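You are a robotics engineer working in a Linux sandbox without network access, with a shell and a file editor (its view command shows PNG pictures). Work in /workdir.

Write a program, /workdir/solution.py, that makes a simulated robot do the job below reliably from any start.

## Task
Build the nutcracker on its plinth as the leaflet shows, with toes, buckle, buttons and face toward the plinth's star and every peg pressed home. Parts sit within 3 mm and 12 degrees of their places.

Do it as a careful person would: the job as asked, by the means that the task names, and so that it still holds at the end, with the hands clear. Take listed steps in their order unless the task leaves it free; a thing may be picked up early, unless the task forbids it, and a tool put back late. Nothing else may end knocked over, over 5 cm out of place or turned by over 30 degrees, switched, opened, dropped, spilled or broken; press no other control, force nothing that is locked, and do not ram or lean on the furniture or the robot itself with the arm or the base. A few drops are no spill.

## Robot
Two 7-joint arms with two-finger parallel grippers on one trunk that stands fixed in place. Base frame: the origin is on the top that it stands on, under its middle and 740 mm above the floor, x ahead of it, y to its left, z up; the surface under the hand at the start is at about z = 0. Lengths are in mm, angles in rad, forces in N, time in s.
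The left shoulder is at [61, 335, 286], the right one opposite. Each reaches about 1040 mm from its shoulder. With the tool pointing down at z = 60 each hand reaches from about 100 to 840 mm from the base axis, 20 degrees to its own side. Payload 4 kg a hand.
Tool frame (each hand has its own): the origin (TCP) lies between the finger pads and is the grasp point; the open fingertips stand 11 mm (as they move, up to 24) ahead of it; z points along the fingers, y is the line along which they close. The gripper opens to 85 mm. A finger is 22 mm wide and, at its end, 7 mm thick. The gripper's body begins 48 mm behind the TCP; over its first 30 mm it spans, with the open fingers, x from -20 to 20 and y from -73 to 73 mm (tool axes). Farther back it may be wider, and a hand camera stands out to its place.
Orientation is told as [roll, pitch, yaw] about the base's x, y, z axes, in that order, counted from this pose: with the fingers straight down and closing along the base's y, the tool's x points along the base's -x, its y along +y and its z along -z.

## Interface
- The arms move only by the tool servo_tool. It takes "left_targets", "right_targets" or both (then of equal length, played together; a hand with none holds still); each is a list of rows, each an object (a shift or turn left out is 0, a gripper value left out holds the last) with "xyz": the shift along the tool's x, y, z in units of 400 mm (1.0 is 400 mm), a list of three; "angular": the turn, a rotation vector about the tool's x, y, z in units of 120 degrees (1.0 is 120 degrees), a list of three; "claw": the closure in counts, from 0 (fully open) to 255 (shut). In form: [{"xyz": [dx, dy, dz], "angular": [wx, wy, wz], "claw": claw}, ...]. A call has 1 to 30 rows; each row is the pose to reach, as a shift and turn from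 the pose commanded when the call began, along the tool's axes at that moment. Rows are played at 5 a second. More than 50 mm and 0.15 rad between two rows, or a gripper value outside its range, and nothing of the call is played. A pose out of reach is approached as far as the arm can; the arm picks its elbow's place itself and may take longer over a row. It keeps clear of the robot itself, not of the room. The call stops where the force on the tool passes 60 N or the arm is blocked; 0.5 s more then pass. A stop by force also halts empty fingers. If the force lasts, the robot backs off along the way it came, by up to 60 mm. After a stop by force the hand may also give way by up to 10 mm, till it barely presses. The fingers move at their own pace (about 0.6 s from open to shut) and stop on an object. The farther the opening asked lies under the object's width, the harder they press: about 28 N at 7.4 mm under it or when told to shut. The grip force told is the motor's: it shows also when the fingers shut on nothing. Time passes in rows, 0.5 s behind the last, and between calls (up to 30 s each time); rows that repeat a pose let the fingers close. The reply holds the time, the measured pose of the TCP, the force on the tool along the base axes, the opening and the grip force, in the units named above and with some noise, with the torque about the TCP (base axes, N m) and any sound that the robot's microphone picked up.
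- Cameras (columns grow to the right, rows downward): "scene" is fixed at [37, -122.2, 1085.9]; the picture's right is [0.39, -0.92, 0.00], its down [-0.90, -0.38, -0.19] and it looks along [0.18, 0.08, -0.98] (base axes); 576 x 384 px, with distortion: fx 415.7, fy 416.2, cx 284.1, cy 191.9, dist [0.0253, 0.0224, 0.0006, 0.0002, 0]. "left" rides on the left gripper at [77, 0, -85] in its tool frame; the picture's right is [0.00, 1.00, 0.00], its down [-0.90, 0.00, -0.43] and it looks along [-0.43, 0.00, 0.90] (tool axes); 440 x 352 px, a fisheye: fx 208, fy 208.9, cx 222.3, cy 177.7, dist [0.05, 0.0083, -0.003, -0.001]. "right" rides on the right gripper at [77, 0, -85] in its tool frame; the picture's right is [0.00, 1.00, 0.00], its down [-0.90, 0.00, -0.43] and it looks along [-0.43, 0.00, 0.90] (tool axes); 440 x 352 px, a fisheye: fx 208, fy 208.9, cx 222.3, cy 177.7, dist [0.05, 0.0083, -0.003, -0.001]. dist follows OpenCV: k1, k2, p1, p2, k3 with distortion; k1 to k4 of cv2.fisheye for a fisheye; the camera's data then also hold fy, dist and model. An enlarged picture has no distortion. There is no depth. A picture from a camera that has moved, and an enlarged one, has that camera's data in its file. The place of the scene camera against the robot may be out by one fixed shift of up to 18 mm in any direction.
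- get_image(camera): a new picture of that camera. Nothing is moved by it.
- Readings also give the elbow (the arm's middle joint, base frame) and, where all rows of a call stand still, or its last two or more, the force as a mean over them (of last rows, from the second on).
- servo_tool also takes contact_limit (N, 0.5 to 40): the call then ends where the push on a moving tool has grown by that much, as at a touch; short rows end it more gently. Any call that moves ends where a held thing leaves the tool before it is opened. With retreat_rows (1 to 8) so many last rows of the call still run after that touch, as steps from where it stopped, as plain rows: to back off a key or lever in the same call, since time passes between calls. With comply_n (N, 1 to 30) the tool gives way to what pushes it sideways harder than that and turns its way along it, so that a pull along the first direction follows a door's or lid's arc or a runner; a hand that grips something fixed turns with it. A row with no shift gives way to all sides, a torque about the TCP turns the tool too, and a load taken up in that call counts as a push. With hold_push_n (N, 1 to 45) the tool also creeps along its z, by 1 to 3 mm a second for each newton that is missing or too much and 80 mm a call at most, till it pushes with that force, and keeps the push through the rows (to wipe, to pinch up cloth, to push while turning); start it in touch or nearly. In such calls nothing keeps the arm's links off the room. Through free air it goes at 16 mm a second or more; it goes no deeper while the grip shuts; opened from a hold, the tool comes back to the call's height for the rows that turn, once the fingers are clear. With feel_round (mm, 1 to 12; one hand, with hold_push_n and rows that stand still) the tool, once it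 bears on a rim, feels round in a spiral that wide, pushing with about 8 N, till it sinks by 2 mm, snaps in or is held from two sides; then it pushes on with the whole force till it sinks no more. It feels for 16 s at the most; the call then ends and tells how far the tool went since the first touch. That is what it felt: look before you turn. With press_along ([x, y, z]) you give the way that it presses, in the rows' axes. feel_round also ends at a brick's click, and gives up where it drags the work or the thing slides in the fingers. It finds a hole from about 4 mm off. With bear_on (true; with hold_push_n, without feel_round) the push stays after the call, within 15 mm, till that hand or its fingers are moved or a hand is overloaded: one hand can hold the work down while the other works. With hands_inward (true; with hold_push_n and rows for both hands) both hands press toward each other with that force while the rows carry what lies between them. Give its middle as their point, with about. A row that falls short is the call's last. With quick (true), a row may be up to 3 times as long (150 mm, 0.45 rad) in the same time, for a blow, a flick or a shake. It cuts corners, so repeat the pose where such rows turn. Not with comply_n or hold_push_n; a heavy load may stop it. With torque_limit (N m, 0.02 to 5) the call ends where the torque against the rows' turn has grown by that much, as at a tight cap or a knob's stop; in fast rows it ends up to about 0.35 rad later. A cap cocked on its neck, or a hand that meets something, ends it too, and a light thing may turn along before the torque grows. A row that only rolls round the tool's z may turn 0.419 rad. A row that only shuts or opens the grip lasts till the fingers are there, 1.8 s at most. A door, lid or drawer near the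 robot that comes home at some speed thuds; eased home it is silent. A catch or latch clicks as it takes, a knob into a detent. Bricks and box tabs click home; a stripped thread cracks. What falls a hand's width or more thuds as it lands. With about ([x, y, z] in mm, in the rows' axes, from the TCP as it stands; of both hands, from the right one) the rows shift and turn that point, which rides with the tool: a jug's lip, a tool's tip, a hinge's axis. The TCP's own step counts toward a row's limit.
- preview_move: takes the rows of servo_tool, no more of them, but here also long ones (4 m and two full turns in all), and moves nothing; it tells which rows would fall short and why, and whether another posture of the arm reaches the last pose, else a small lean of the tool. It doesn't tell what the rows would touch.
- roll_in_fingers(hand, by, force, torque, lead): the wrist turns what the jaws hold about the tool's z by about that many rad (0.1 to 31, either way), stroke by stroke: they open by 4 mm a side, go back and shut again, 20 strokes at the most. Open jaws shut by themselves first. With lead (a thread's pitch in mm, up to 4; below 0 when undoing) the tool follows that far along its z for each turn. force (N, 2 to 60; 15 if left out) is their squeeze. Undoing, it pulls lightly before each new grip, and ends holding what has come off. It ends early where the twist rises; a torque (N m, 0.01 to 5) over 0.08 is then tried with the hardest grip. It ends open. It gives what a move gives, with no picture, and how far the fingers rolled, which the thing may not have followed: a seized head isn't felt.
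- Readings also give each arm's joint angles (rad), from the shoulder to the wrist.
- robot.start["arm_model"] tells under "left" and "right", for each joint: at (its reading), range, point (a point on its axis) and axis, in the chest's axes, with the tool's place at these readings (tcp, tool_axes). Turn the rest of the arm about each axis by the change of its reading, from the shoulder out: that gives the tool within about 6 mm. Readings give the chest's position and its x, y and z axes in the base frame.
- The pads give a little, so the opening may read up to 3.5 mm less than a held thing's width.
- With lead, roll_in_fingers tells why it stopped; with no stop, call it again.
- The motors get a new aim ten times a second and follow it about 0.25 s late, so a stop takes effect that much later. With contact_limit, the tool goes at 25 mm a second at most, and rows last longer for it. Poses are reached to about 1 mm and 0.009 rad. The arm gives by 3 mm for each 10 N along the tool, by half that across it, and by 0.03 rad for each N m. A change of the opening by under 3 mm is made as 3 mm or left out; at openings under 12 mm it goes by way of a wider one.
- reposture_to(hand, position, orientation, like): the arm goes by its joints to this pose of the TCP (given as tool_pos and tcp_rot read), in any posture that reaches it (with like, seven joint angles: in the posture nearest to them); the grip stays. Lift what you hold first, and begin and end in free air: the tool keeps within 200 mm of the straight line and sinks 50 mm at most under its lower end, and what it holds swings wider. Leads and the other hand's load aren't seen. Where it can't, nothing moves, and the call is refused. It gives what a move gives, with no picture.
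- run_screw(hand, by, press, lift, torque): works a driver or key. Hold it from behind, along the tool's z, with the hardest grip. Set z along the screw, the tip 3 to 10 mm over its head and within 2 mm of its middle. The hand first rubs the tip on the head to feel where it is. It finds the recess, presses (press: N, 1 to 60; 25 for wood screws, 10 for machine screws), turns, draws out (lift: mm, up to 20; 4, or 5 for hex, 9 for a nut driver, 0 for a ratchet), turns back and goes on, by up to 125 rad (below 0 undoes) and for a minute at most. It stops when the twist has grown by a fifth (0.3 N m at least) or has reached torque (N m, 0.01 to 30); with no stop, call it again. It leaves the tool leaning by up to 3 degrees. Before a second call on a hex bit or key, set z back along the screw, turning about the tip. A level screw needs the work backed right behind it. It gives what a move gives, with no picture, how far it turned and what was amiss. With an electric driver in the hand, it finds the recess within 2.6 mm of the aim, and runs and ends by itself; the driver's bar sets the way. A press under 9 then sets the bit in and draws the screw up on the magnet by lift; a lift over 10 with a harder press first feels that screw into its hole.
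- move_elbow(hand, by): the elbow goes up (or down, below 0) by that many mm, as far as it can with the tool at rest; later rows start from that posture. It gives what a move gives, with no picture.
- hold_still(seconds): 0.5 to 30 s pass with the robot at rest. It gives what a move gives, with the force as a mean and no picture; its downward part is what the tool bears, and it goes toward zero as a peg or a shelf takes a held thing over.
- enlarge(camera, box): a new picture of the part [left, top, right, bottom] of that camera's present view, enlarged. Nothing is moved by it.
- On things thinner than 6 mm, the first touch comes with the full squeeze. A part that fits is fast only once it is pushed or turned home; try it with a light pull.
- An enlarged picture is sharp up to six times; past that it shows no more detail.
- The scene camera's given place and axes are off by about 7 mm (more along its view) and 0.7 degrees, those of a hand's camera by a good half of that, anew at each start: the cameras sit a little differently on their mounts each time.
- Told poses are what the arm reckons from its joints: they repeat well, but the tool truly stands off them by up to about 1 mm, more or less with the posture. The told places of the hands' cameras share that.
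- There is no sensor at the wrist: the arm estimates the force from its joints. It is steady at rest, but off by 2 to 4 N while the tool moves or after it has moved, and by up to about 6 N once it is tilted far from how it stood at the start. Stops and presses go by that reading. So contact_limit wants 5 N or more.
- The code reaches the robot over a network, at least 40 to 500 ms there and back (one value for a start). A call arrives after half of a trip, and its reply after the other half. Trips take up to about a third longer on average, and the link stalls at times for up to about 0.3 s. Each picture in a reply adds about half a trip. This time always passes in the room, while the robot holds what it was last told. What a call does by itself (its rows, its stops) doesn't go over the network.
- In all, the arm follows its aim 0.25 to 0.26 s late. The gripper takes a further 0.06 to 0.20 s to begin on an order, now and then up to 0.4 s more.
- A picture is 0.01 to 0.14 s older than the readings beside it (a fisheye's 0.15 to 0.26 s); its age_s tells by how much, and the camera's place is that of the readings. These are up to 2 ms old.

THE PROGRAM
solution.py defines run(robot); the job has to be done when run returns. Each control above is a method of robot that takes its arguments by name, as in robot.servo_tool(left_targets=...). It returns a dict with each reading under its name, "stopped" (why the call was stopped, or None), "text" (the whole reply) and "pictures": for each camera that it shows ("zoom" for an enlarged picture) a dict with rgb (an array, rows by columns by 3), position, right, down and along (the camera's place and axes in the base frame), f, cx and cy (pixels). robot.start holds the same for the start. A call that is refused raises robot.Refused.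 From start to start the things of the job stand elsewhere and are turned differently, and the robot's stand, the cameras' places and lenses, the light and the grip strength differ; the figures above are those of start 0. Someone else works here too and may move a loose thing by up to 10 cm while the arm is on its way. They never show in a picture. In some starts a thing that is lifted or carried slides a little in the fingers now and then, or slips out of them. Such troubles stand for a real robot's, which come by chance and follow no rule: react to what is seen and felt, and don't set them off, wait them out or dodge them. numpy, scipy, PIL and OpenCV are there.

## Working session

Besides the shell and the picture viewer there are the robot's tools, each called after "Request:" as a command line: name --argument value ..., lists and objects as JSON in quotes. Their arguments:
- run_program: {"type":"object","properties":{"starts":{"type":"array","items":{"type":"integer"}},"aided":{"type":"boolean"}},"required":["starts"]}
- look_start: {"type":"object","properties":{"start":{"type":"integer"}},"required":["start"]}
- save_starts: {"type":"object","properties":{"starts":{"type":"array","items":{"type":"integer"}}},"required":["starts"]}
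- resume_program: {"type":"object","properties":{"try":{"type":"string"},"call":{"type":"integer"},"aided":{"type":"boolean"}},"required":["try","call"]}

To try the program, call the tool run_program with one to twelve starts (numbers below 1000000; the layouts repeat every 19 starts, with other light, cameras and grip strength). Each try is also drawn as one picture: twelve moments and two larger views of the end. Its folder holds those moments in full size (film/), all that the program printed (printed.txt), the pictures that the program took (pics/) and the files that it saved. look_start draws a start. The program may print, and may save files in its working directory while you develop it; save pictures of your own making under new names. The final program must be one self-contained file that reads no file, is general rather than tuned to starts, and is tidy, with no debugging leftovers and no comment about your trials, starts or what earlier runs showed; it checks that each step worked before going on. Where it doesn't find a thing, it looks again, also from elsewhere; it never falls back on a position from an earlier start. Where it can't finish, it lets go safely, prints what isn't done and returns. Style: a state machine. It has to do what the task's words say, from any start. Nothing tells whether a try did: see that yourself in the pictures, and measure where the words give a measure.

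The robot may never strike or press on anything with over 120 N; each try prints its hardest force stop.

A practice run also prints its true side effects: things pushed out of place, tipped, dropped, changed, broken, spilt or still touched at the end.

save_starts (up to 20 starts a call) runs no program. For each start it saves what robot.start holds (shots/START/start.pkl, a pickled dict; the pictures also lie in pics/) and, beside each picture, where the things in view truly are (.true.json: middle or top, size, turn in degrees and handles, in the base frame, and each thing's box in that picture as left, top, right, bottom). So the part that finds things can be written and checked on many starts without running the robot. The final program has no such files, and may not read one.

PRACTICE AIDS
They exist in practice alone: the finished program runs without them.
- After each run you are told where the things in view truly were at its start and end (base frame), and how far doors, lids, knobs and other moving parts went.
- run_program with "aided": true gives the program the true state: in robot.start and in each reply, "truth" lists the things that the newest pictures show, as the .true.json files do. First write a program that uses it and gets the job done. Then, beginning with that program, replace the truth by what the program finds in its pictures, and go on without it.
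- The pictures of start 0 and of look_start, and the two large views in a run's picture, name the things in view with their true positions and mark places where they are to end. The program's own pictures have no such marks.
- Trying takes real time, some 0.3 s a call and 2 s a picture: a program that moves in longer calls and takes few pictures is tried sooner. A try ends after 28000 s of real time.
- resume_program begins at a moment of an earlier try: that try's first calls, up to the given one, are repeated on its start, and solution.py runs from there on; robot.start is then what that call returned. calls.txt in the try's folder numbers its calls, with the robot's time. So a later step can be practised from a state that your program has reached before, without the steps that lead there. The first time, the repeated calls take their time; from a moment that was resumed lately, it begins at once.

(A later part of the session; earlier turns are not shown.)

```bash
cd /workdir/dev; cat p2_view.py p2b_fit0.py kin0.py
```

```text
# ---------------------------------------------------------------- pictures and edge fitting

class View:
    """A pinhole picture and the pose of the camera that took it."""

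    def __init__(self, picture, pose, hand=None, hiders=()):
        self.rgb, self.pose, self.hand, self.hiders = picture["rgb"], pose, hand, list(hiders)
        self.f, self.middle = picture["f"], np.array([picture["cx"], picture["cy"]])
        self.size = np.array(self.rgb.shape[1::-1])
        self.tone = cv2.GaussianBlur(self.rgb.astype(np.float32), (0, 0), 0.8)

    @property
    def eye(self):
        return self.pose[:3, 3]

    def project(self, points):
        local = (points - self.eye) @ self.pose[:3, :3]
        return local[..., :2] * (self.f / np.maximum(local[..., 2:], 1.0)) + self.middle

    def rays(self, pixels):
        flat = (pixels - self.middle) / self.f
        return unit(np.concatenate([flat, np.ones_like(flat[..., :1])], -1)) @ self.pose[:3, :3].T

    def inside(self, pixels, margin=0):
        return np.all((pixels >= margin) & (pixels <= self.size - 1 - margin), -1)

    def cast(self, bodies, pixels):
        """Distance, paint, normal and body number of what is seen at these pixels."""
        rays, count = self.rays(pixels), len(pixels)
        depth, paint = np.full(count, np.inf), np.full(count, NOTHING)
        normal, owner = np.zeros((count, 3)), np.full(count, -1)
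        for number, body in enumerate(bodies):
            to, rot = body.centre - self.eye, body.pose[:3, :3]
            near = np.nonzero(to @ to - (rays @ to) ** 2 < body.shape.radius ** 2)[0]
            if len(near):
                d, p, n = body.shape.cast((self.eye - body.pose[:3, 3]) @ rot, rays[near] @ rot)
                first = d < depth[near]
                near = near[first]
                depth[near], paint[near], normal[near], owner[near] = d[first], p[first], n[first] @ rot.T, number
        return depth, paint, normal, owner


class Body:
    """A shape at a pose."""

    def __init__(self, shape, pose):
        self.shape, self.pose = shape, pose

    @property
    def centre(self):
        return carry(self.pose, self.shape.centre)


def visible_edges(view, body, others, step=1.2):
    """Points on the edges of a body that show in a view, in the body's frame, with
    their normals in the picture, the paints on both sides and the length each stands for."""
    shape = body.shape
    eye = carry(inverse(body.pose), view.eye)
    facing = np.einsum("ekd,ed->ek", shape.edge_normals, eye - shape.edges[:, 0]) > 0
    edges = shape.edges[(facing[:, 0] != facing[:, 1]) | (facing[:, 0] & shape.sharp)]
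    scale = view.f / np.linalg.norm(body.centre - view.eye)
    ends = view.project(carry(body.pose, edges.reshape(-1, 3))).reshape(-1, 2, 2)
    length = np.linalg.norm(ends[:, 1] - ends[:, 0], axis=1)
    step = max(step * scale, 3.0)
    run = np.concatenate([[0], np.cumsum(length)])
    marks = np.arange(step / 2, run[-1], step)
    which = np.searchsorted(run, marks) - 1
    share = ((marks - run[which]) / length[which])[:, None]
    points = edges[which, 0] * (1 - share) + edges[which, 1] * share
    normals = unit(ends[which, 1] - ends[which, 0])[:, ::-1] * [1, -1]
    world = carry(body.pose, points)
    pixels, far = view.project(world), np.linalg.norm(world - view.eye, axis=1)
    keep = view.inside(pixels, 4) & (view.cast([body], pixels)[0] > far - 0.25)
    points, normals, pixels, far = points[keep], normals[keep], pixels[keep], far[keep]
    aside = normals * max(0.3 * scale, 0.8)
    bodies = [body] + others + view.hiders
    (d0, p0, n0, o0), (d1, p1, n1, o1) = view.cast(bodies, pixels - aside), view.cast(bodies, pixels + aside)
    hidden = ((o0 > 0) & (d0 < far - 2.5)) | ((o1 > 0) & (d1 < far - 2.5))
    for side in (-1, 1):
        hidden |= view.cast(view.hiders, pixels + side * normals * 1.5 * scale)[0] < far + 3
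    with np.errstate(invalid="ignore"):
        differs = (p0 != p1) | (np.sum(n0 * n1, 1) < 0.6) | (np.abs(d0 - d1) > 6)
    keep = ~hidden & differs & ((o0 == 0) | (o1 == 0))
    return points[keep], normals[keep], np.stack([p0, p1], 1)[keep], step / scale

def sample(image, pixels):
    flat = pixels.reshape(len(pixels), -1, 2).astype(np.float32)
    got = cv2.remap(image, flat[..., 0], flat[..., 1], cv2.INTER_LINEAR, borderMode=cv2.BORDER_REPLICATE)
    return got.reshape(pixels.shape[:-1] + image.shape[2:])


def edge_strength(view, pixels, normals, paints, reach):
    """How much each place along the normals looks like the edge between the paints."""
    steps = np.arange(-reach - 1, reach + 2.0)
    line = pixels[:, None] + normals[:, None] * steps[:, None]
    along = (normals[:, ::-1] * [1, -1])[:, None]
    before, middle, after = (sample(view.tone, line + along * k) for k in (-1.5, 0, 1.5))
    tone = (before + middle + after) / 3
    across = np.linalg.norm(tone[:, 2:] - tone[:, :-2], axis=2) / 2
    lengthwise = np.linalg.norm(after - before, axis=2)[:, 1:-1] / 3
    level = np.linalg.norm(tone[:, 1:-1], axis=2) + 40
    trust = across ** 2 / (across ** 2 + (0.035 * level) ** 2) * (across > 1.5 * lengthwise)
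    return steps[1:-1], across, trust


def find_edges(view, pixels, normals, paints, reach):
    """Up to three candidate offsets (pixels) for each edge point, and their weights."""
    steps, strength, trust = edge_strength(view, pixels, normals, paints, reach + 1)
    left, mid, right = strength[:, :-2], strength[:, 1:-1], strength[:, 2:]
    weight = ((mid > left) & (mid >= right)) * trust[:, 1:-1]
    offset = steps[1:-1] + np.clip(0.5 * (left - right) / np.minimum(left - 2 * mid + right, -1e-9), -0.5, 0.5)
    best = np.argsort(-weight, 1)[:, :3]
    return np.take_along_axis(offset, best, 1), np.take_along_axis(weight, best, 1)


def fit(views, bodies, slack, fixed=(), reaches=(4, 2, 1, 0.6), view_slack=(0.3, 0.08), mount_slack=None):
    """Moves the bodies till their edges lie on those in the views.

    slack gives for each body how far it may be off (six values, mm and degrees, base axes). Each
    camera may be off by view_slack, and all of them together, as on their mount, by mount_slack.
    Returns, for each body, the share of its edges found and its covariance, then the mount's twist."""
    in_radians = np.array([1, 1, 1] + [np.pi / 180] * 3)
    spread = np.concatenate([np.array(s) * in_radians for s in slack] + [np.repeat(view_slack, 3) * in_radians]
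                            * len(views) + [np.repeat(mount_slack or (1e-4, 1e-4), 3) * in_radians])
    total, mount = np.zeros(len(spread)), slice(-6, None)
    for reach in reaches:
        batches = []
        for (v, view), (b, body) in itertools.product(enumerate(views), enumerate(bodies)):
            others = [o for o in bodies if o is not body] + list(fixed)
            points, normals, paints, length = visible_edges(view, body, others, max(1.0, body.shape.radius / 45))
            if len(points):
                scale = view.f / np.linalg.norm(body.centre - view.eye)
                pixels = view.project(carry(body.pose, points))
                offsets, weights = find_edges(view, pixels, normals, paints, int(np.ceil(reach * scale)) + 1)
                weights = weights * np.where(paints[:, :1] == paints[:, 1:], 0.5, 1)
                batches.append((v, b, points, normals, np.sum(pixels * normals, 1)[:, None] + offsets, weights, scale))
        for sharpness in (0.7, 0.5, 0.35, 0.35):
            hessian, pull = np.diag(spread ** -2.0), -total / spread ** 2
            found = np.zeros((len(bodies), len(views), 2))
            for v, b, points, normals, goals, weights, scale in batches:
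                view, body = views[v], bodies[b]
                world = carry(body.pose, points)
                local = (world - view.eye) @ view.pose[:3, :3]
                flat = local[:, :2] / local[:, 2:]
                misses = goals - np.sum((flat * view.f + view.middle) * normals, 1)[:, None]
                width = max(reach * sharpness * scale, 0.7)
                belief = weights * np.exp(-0.5 * (misses / width) ** 2)
                weight = belief.sum(1) / (belief.sum(1) + 0.15) * np.minimum(weights.max(1) * 1.5, 1)
                miss = np.sum(belief * misses, 1) / (belief.sum(1) + 1e-12)
                slope = np.c_[normals, -np.sum(normals * flat, 1)] * (view.f / local[:, 2:])
                outward = slope @ view.pose[:3, :3].T
                of_camera = -np.c_[slope, np.cross(local, slope)]
                jacobian = np.c_[outward, np.cross(world - body.centre, outward), of_camera, of_camera]
                index = np.r_[6 * b:6 * b + 6, 6 * (len(bodies) + v):6 * (len(bodies) + v) + 6, -6:0]
                weighted = jacobian.T * (weight / (2.0 * width) ** 2)
                hessian[np.ix_(index, index)] += weighted @ jacobian
                pull[index] += weighted @ miss
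                found[b, v] = np.minimum(belief.max(1) * 2.5, 1).sum(), len(points)
            change = np.linalg.solve(hessian, pull)
            total += change
            twists = change.reshape(-1, 6)
            for body, twist in zip(bodies, twists):
                body.pose = nudged(body.pose, twist, body.centre)
            for view, twist in zip(views, twists[len(bodies):-1] + twists[-1]):
                view.pose = view.pose @ pose_of(twist[:3], turn(twist[3:]))
    return found, np.linalg.inv(hessian), total[mount]
import numpy as np, time, pickle
from scipy.spatial.transform import Rotation as Rot
from PIL import Image
R0=np.diag([-1.,1.,-1.])
def rpy2R(r): return Rot.from_euler('xyz',r).as_matrix()@R0
def R2rpy(R): return Rot.from_matrix(R@R0).as_euler('xyz')
def skew(a): return np.array([[0,-a[2],a[1]],[a[2],0,-a[0]],[-a[1],a[0],0]])
class Chain:
    def __init__(s,m,chest):
        s.at=np.array(m['at']); s.lo,s.hi=np.array(m['range']).T
        s.pt=np.array(m['point'])+chest; s.ax=np.array(m['axis']); s.ax/=np.linalg.norm(s.ax,axis=1)[:,None]
        s.tcp=np.array(m['tcp'])+chest; s.R=Rot.from_matrix(np.array(m['tool_axes']).T).as_matrix()
        s.K=[skew(a) for a in s.ax]
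    def fk(s,q):
        q=np.atleast_2d(q); n=len(q); R=np.tile(np.eye(3),(n,1,1)); t=np.zeros((n,3)); P=[];A=[]
        for i in range(7):
            P.append(R@s.pt[i]+t); A.append(R@s.ax[i])
            d=(q[:,i]-s.at[i])[:,None,None]; K=s.K[i]
            R=R@(np.eye(3)+np.sin(d)*K+(1-np.cos(d))*(K@K)); t=P[-1]-R@s.pt[i]
        return R@s.tcp+t,R@s.R,np.stack(P,1),np.stack(A,1)
    def ik(s,p,R,q,it=60):
        q=np.array(np.atleast_2d(q),float)
        for k in range(it):
            pp,RR,P,A=s.fk(q)
            e=np.concatenate([(p-pp)/300,Rot.from_matrix(R@RR.transpose(0,2,1)).as_rotvec()],1)
            J=np.concatenate([np.cross(A,pp[:,None]-P)/300,A],2).transpose(0,2,1)
            dq=(J.transpose(0,2,1)@np.linalg.solve(J@J.transpose(0,2,1)+1e-3*np.eye(6),e[...,None]))[...,0]
            dq*=np.minimum(1,0.5/(np.abs(dq).max(1,keepdims=True)+1e-9))
            q=q+dq; q[:,::2]=(q[:,::2]+np.pi)%(2*np.pi)-np.pi
            q[:,1::2]=np.clip(q[:,1::2],s.lo[1::2]+.05,s.hi[1::2]-.05)
        ok=(np.linalg.norm(e,axis=1)<3e-3)&(np.abs(q[:,::2])<3.0).all(1)
        return q,ok
CAM=np.array([77,0,-85.])
def look_R(d,up_hint):
    d=np.array(d,float);d/=np.linalg.norm(d)
    dn=-np.array(up_hint,float);dn-=d*(dn@d);dn/=np.linalg.norm(dn)
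    rt=np.cross(dn,d)
    C=np.array([[0,1,0],[-0.902,0,-0.432],[-0.432,0,0.902]]).T
    return Rot.from_matrix(np.array([rt,dn,d]).T@C.T).as_matrix()
def project(pic,X):
    X=np.atleast_2d(X)-pic['position']; x,y,z=X@pic['right'],X@pic['down'],X@pic['along']
    if pic.get('model')=='fisheye':
        r=np.hypot(x,y)+1e-9; th=np.arctan2(r,z); k=pic['dist']; td=th*(1+k[0]*th**2+k[1]*th**4+k[2]*th**6+k[3]*th**8)
        return np.stack([pic['f']*td*x/r+pic['cx'],pic['fy']*td*y/r+pic['cy']],1)
    return np.stack([pic['f']*x/z+pic['cx'],pic.get('fy',pic['f'])*y/z+pic['cy']],1)
class Bot:
    def __init__(s,robot):
        s.r=robot; s.last=robot.start
        s.cmd={h:s.meas(h) for h in('left','right')}
        s.ch={h:Chain(robot.start['arm_model'][h],np.array(robot.start['chest position'])) for h in s.cmd}
        s.shots=[]; s.fish={h:robot.start['pictures'][h] for h in s.cmd}
    def meas(s,h): return np.array(s.last[h+'_tool_pos']),rpy2R(s.last[h+'_tcp_rot'])
    def q(s,h): return np.array(s.last[h+'_joint angles'])
    def move(s,h,p,R=None,claw=None,step=45,astep=0.14,extra=0,**kw):
        p0,Ra=s.cmd[h]; p=np.array(p,float)
        if R is None: R=Ra
        rv=Rot.from_matrix(Ra.T@R).as_rotvec()
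        n=max(1,int(np.ceil(max(np.linalg.norm(p-p0)/step,np.linalg.norm(rv)/astep))))
        poses=[(p0+(p-p0)*k/n,Ra@Rot.from_rotvec(rv*k/n).as_matrix()) for k in range(1,n+1)]
        poses+=poses[-1:]*extra
        for i in range(0,len(poses),30):
            pc,Rc=s.cmd[h]; rows=[]
            for q,Q in poses[i:i+30]:
                row={'xyz':list(Rc.T@(q-pc)/400),'angular':list(Rot.from_matrix(Rc.T@Q).as_rotvec()/np.radians(120))}
                if claw is not None: row['claw']=claw
                rows.append(row)
            s.last=s.r.servo_tool(**{h+'_targets':rows},**kw)
            s.cmd[h]=poses[i:i+30][-1]
            if s.last['stopped']:
                print('STOP',s.last['stopped']); s.cmd[h]=s.meas(h); break
        return s.last
    def solve(s,h,p,R):
        c=s.ch[h]; az=np.arctan2(p[1]-c.pt[0][1],p[0]-c.pt[0][0])
        seeds=np.array([[-az+a,0.4,b,1.6,w5,w6,w7] for a,b in((0,0),(.6,-.6),(-.6,.6)) for w5,w6 in((0,1.2),(1.5,1),(-1.5,1),(0,-.8)) for w7 in(-2,0,2)]+[s.q(h)])
        q,ok=c.ik(p,R,seeds)
        if not ok.any(): return None
        q=q[ok]; P=c.fk(q)[2]
        cost=np.abs(q-s.q(h)).sum(1)*.3-P[:,3,2]/100+2*(np.abs(q[:,5])<.3)
        return q[np.argmin(cost)]
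    def rep(s,h,p,R):
        q=s.solve(h,np.array(p,float),R)
        if q is None: print('no ik'); return False
        try: s.last=s.r.reposture_to(hand=h,position=[float(x) for x in p],orientation=[float(x) for x in R2rpy(R)],like=[float(x) for x in q])
        except s.r.Refused as e: print('refused',e); return False
        s.cmd[h]=(np.array(p,float),R)
        print('rep t',s.last['t'],s.last['stopped'],np.round(q,2),np.round(s.q(h),2),np.round(s.meas(h)[0]-p,1))
        return True
    def zoom(s,h,X,rad,tag='',by=None):
        p,R=s.meas(h); C=R@np.array([[0,1,0],[-0.902,0,-0.432],[-0.432,0,0.902]]).T
        pic=dict(s.fish[h],position=p+R@CAM,right=C[:,0],down=C[:,1],along=C[:,2])
        u=project(pic,X)[0]; w=max(36,208*rad/np.linalg.norm(X-pic['position']))
        box=[int(max(0,u[0]-w)),int(max(0,u[1]-w)),int(min(440,u[0]+w)),int(min(352,u[1]+w))]
        r=s.r.enlarge(camera=h,box=box); z=r['pictures']['zoom']
        z.update(tag=tag,hand=h,tool=s.meas(h),box=box,other=s.meas('left' if h=='right' else 'right'),q=s.q(h)); s.shots.append(z); return z
    def view(s,h,X,az,el,dist,rad,tag='',high=300):
        X=np.array(X,float); az,el=np.radians([az,el])
        d=-np.array([np.cos(az)*np.cos(el),np.sin(az)*np.cos(el),np.sin(el)])
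        R=look_R(d,[np.cos(az),np.sin(az),-1]); p=X-d*dist-R@CAM
        if s.solve(h,p,R) is None: print('no ik',tag,az); return
        pc=s.cmd[h][0]
        if pc[2]<high: s.move(h,[pc[0],pc[1],high])
        if not s.rep(h,[p[0],p[1],max(high,p[2])],R): return
        s.move(h,p,R,extra=1)
        return s.zoom(h,X,rad,tag)
    def save(s,name): pickle.dump(s.shots,open(name,'wb'))
```

```bash
cd /workdir/dev; cat dv.py exp_common.py exp1.py show.py; cat ../tab.py ../mont.py
```

```text
import pickle,time,os
_D=os.path.dirname(os.path.abspath(__file__))
for _f in('p0_head','p1_solid','models0','p2_view','p2b_fit0'): exec(open(f'{_D}/{_f}.py').read())
from PIL import Image,ImageDraw
C0=Rotation.from_matrix(np.array([[0,1,0],[-0.9027,0,-0.4303],[-0.4303,0,0.9027]]).T).as_matrix()
MOUNT0=pose_of([77,0,-85],C0)
def overlay(view,bodies,scale=1,others=[],crop=None):
    im=cv2.resize(view.rgb,None,fx=scale,fy=scale,interpolation=cv2.INTER_CUBIC)
    for b in bodies:
        P,N,pa,_=visible_edges(view,b,[o for o in bodies if o is not b]+others,1.0)
        for u in (view.project(carry(b.pose,P))+.5)*scale-.5: cv2.circle(im,(int(u[0]*16),int(u[1]*16)),12,(0,255,255),-1,cv2.LINE_AA,4)
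    return im
def sheet(ims,out='/workdir/v/a.png',cols=4,size=440,labels=None):
    rows=(len(ims)+cols-1)//cols; M=Image.new('RGB',(size*cols,size*rows))
    for k,a in enumerate(ims):
        im=Image.fromarray(a); s=size/max(im.size)
        if s!=1: im=im.resize((int(im.width*s),int(im.height*s)),Image.LANCZOS)
        ImageDraw.Draw(im).text((3,3),str(labels[k] if labels else k),fill=(255,0,255)); M.paste(im,((k%cols)*size,(k//cols)*size))
    M.save(out)
SH={n:Shape(globals()[n+'_solids']()) for n in 'plinth leg waist coat head hat plume drum straight_arm bent_arm staff'.split()}
C0=Rotation.from_matrix(np.array([[0,1,0],[-0.9027,0,-0.4303],[-0.4303,0,0.9027]]).T).as_matrix()
MOUNT0=pose_of([77,0,-85],C0)
def fingers(w):
    tip=11+np.sqrt(57.5**2-(37-(85-w)/2)**2)-44
    return Shape([block('hand',(-11,11),sorted((s*w/2,s*(w/2+7))),(tip-38,tip)) for s in(-1,1)]+[block('hand',(-8,8),sorted((s*(w/2+7),s*(w/2+16))),(tip-50,tip-6)) for s in(-1,1)])
def rz(a): return turn_about('z',a)
def short(r,h): return f"t={r['t']} p={r[h+'_tool_pos']} F={r[h+'_force']} w={r[h+'_grip_width']} {(r['stopped'] or '')[:20]} {[v for k,v in r.items() if 'sound' in k or 'heard' in k]}"
def run(robot):
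    b=Bot(robot); h='left'; o='right'
    M={'left':MOUNT0@pose_of([2.2,-2.29,-.77],turn(np.radians([-.27,-.08,-.36]))),'right':MOUNT0@pose_of([1.81,.26,5.47],turn(np.radians([-.51,-.19,-.04])))}
    def truth(): 
        r=robot.get_image(camera='scene'); print('   truth',[(t['name'],t['centre'],t['yaw'],t['tilt']) for t in r['truth'] if t['name'] in('plinth','booted leg')])
    PL=Body(SH['plinth'],pose_of([346.5,-25.5,0],rz(-169)))
    goal=lambda: PL.pose@pose_of([13,12,24])
    X=goal()[:3,3]+[0,0,30]
    az,el=np.radians([-100,25]); d=-np.array([np.cos(az)*np.cos(el),np.sin(az)*np.cos(el),np.sin(el)]); R=look_R(d,[0,0,-1])
    b.rep(o,[350,-300,350],rz(-90)@R0); b.move(o,X-d*250-R@CAM,R)
    R=rz(-180)@R0; c=np.array([315.5,285,0])
    b.rep(h,c+[0,0,330],R); b.move(h,c+[0,0,120],claw=100); b.move(h,c+[0,0,66],step=10,extra=1)
    r=b.move(h,c+[0,0,66],claw=255,extra=3); print(short(r,h))
    G=inverse(pose_of(*b.meas(h)))@pose_of([315.5,285,15],rz(-90))
    b.move(h,c+[0,0,200])
    T=goal()@inverse(G); b.move(h,T[:3,3]+[0,0,120],T[:3,:3]); b.move(h,T[:3,3]+[0,0,16],extra=2)
    def measure():
        b.last=robot.hold_still(seconds=.5)
        Tt=pose_of(*b.meas(h)); L=Body(SH['leg'],Tt@G); hid=[Body(fingers(22),Tt)]
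        views=[View(z,pose_of(*z['tool'])@M[k],hiders=hid) for k in(h,o) for z in [b.zoom(k,X,75)]]
        out=[]
        for vs in(views[:1],views[1:],views):
            L.pose=Tt@G; vs=[View(dict(rgb=v.rgb,f=v.f,cx=v.middle[0],cy=v.middle[1]),v.pose,hiders=hid) for v in vs]; P2=Body(PL.shape,PL.pose)
            f,cov,_=fit(vs,[L,P2],[[2,2,2,2,2,3],[.3,.3,.3,.05,.05,.3]],view_slack=(1,.1))
            rel=inverse(P2.pose@pose_of([13,12,24]))@L.pose
            print('  rel',np.round(rel[:3,3],2),np.round(np.degrees(rotvec_of(rel[:3,:3])),2),np.round(f[...,0]/f[...,1],2).tolist())
        return rel,Tt
    rel,Tt=measure()
    T=goal()@inverse(rel)@inverse(goal())@Tt   # told tool pose for home
    G=inverse(T)@goal(); print(np.round(T[:3,3],2))
    for k in range(4):
        r=b.move(h,T[:3,3]+[0,0,13+k*.01],T[:3,:3],extra=2); print('jit',np.round(b.meas(h)[0]-T[:3,3],1),np.round(np.degrees(rotvec_of(b.meas(h)[1]@T[:3,:3].T)),2))
    measure()
    for k in range(5):
        e=b.meas(h)[0]-T[:3,3]; e[2]=0
        r=b.move(h,b.cmd[h][0]-e,extra=2); print('corr',np.round(b.meas(h)[0]-T[:3,3],1),np.round(b.cmd[h][0]-T[:3,3],1))
    def rp(r): return f"{np.round(b.meas(h)[0]-T[:3,3],1)} F={r[h+'_force']} {(r['stopped'] or '')[:20]}"
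    for off in ((0,0),(1,0),(0,1),(-1.6,0),(0,-1.6)):
        Q=T[:3,3]+[*off,0]
        b.move(h,Q+[0,0,13],extra=1)
        r=b.move(h,Q+[0,0,4],step=1.5,contact_limit=6); print('off',off,rp(r))
        b.move(h,[*b.cmd[h][0][:2],T[2,3]+13],step=5)
    measure()
    b.move(h,T[:3,3]+[0,0,13],extra=1); r=b.move(h,T[:3,3]+[0,0,7],step=1.5,contact_limit=6)
    for k in range(22):
        r=b.move(h,b.cmd[h][0]-[0,0,1],extra=2); print('push',round(b.cmd[h][0][2]-T[2,3],1),rp(r),[x for x in r if not x.startswith(('left','right','chest'))][3:-2])
        if abs(r[h+'_force'][2])>40 or r['stopped']: break
    truth()
    for k in range(10):
        r=b.move(h,b.cmd[h][0]+[0,0,3],extra=2); print('pull',rp(r))
    truth()
    b.save('shots1.pkl')
import sys,pickle
from PIL import Image,ImageDraw
def show(shots,idx,out,cols=4,size=440):
    rows=(len(idx)+cols-1)//cols
    M=Image.new('RGB',(size*cols,size*rows))
    for k,i in enumerate(idx):
        im=Image.fromarray(shots[i]['rgb']); s=size/max(im.size); im=im.resize((int(im.width*s),int(im.height*s)),Image.LANCZOS)
        ImageDraw.Draw(im).text((3,3),f"{i} {shots[i].get('tag','')}",fill=(255,0,255))
        M.paste(im,((k%cols)*size,(k//cols)*size))
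    M.save(out)
if __name__=='__main__':
    S=pickle.load(open(sys.argv[1],'rb'))
    idx=[i for i,s in enumerate(S) if s['tag'] in sys.argv[2].split(',')]
    show(S,idx,'/workdir/v/a.png',int(sys.argv[3]),int(sys.argv[4]))
import json,pickle,collections
T=collections.defaultdict(list)
for s in range(19):
    th={}
    seen=[]
    for c in ['scene','left','right']:
        d=json.load(open(f'shots/{s}/pics/000_{c}.true.json'))
        for k in d:
            if k not in('time_s','things'): print(s,k,d[k])
        for t in d['things']:
            key=(t['name'],tuple(t['centre']))
            if key in seen: continue
            seen.append(key)
            T[t['name']].append((s,c,{k:v for k,v in t.items() if k not in('name','box')}))
for n,v in T.items():
    print(n)
    for s,c,t in v: print('  ',s,c,*t.values())
for s in range(19):
    d=pickle.load(open(f'shots/{s}/start.pkl','rb'))
    p=d['pictures']['scene']
    print(s,d['left_tool_pos'],d['right_tool_pos'],d['chest position'],p['position'],p['along'],p['f'],p['rgb'].shape, d['pictures']['left']['f'], d['pictures']['left']['rgb'].shape)
import sys
from PIL import Image
def mont(files,out,cols,scale=1):
    ims=[Image.open(f).convert('RGB') for f in files]
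    w=int(max(i.width for i in ims)*scale);h=int(max(i.height for i in ims)*scale)
    rows=(len(ims)+cols-1)//cols
    M=Image.new('RGB',(w*cols,h*rows))
    for k,i in enumerate(ims):
        M.paste(i.resize((int(i.width*scale),int(i.height*scale)),Image.LANCZOS),((k%cols)*w,(k//cols)*h))
    M.save(out)
if __name__=='__main__':
    mont(sys.argv[4:],sys.argv[1],int(sys.argv[2]),float(sys.argv[3]))
```

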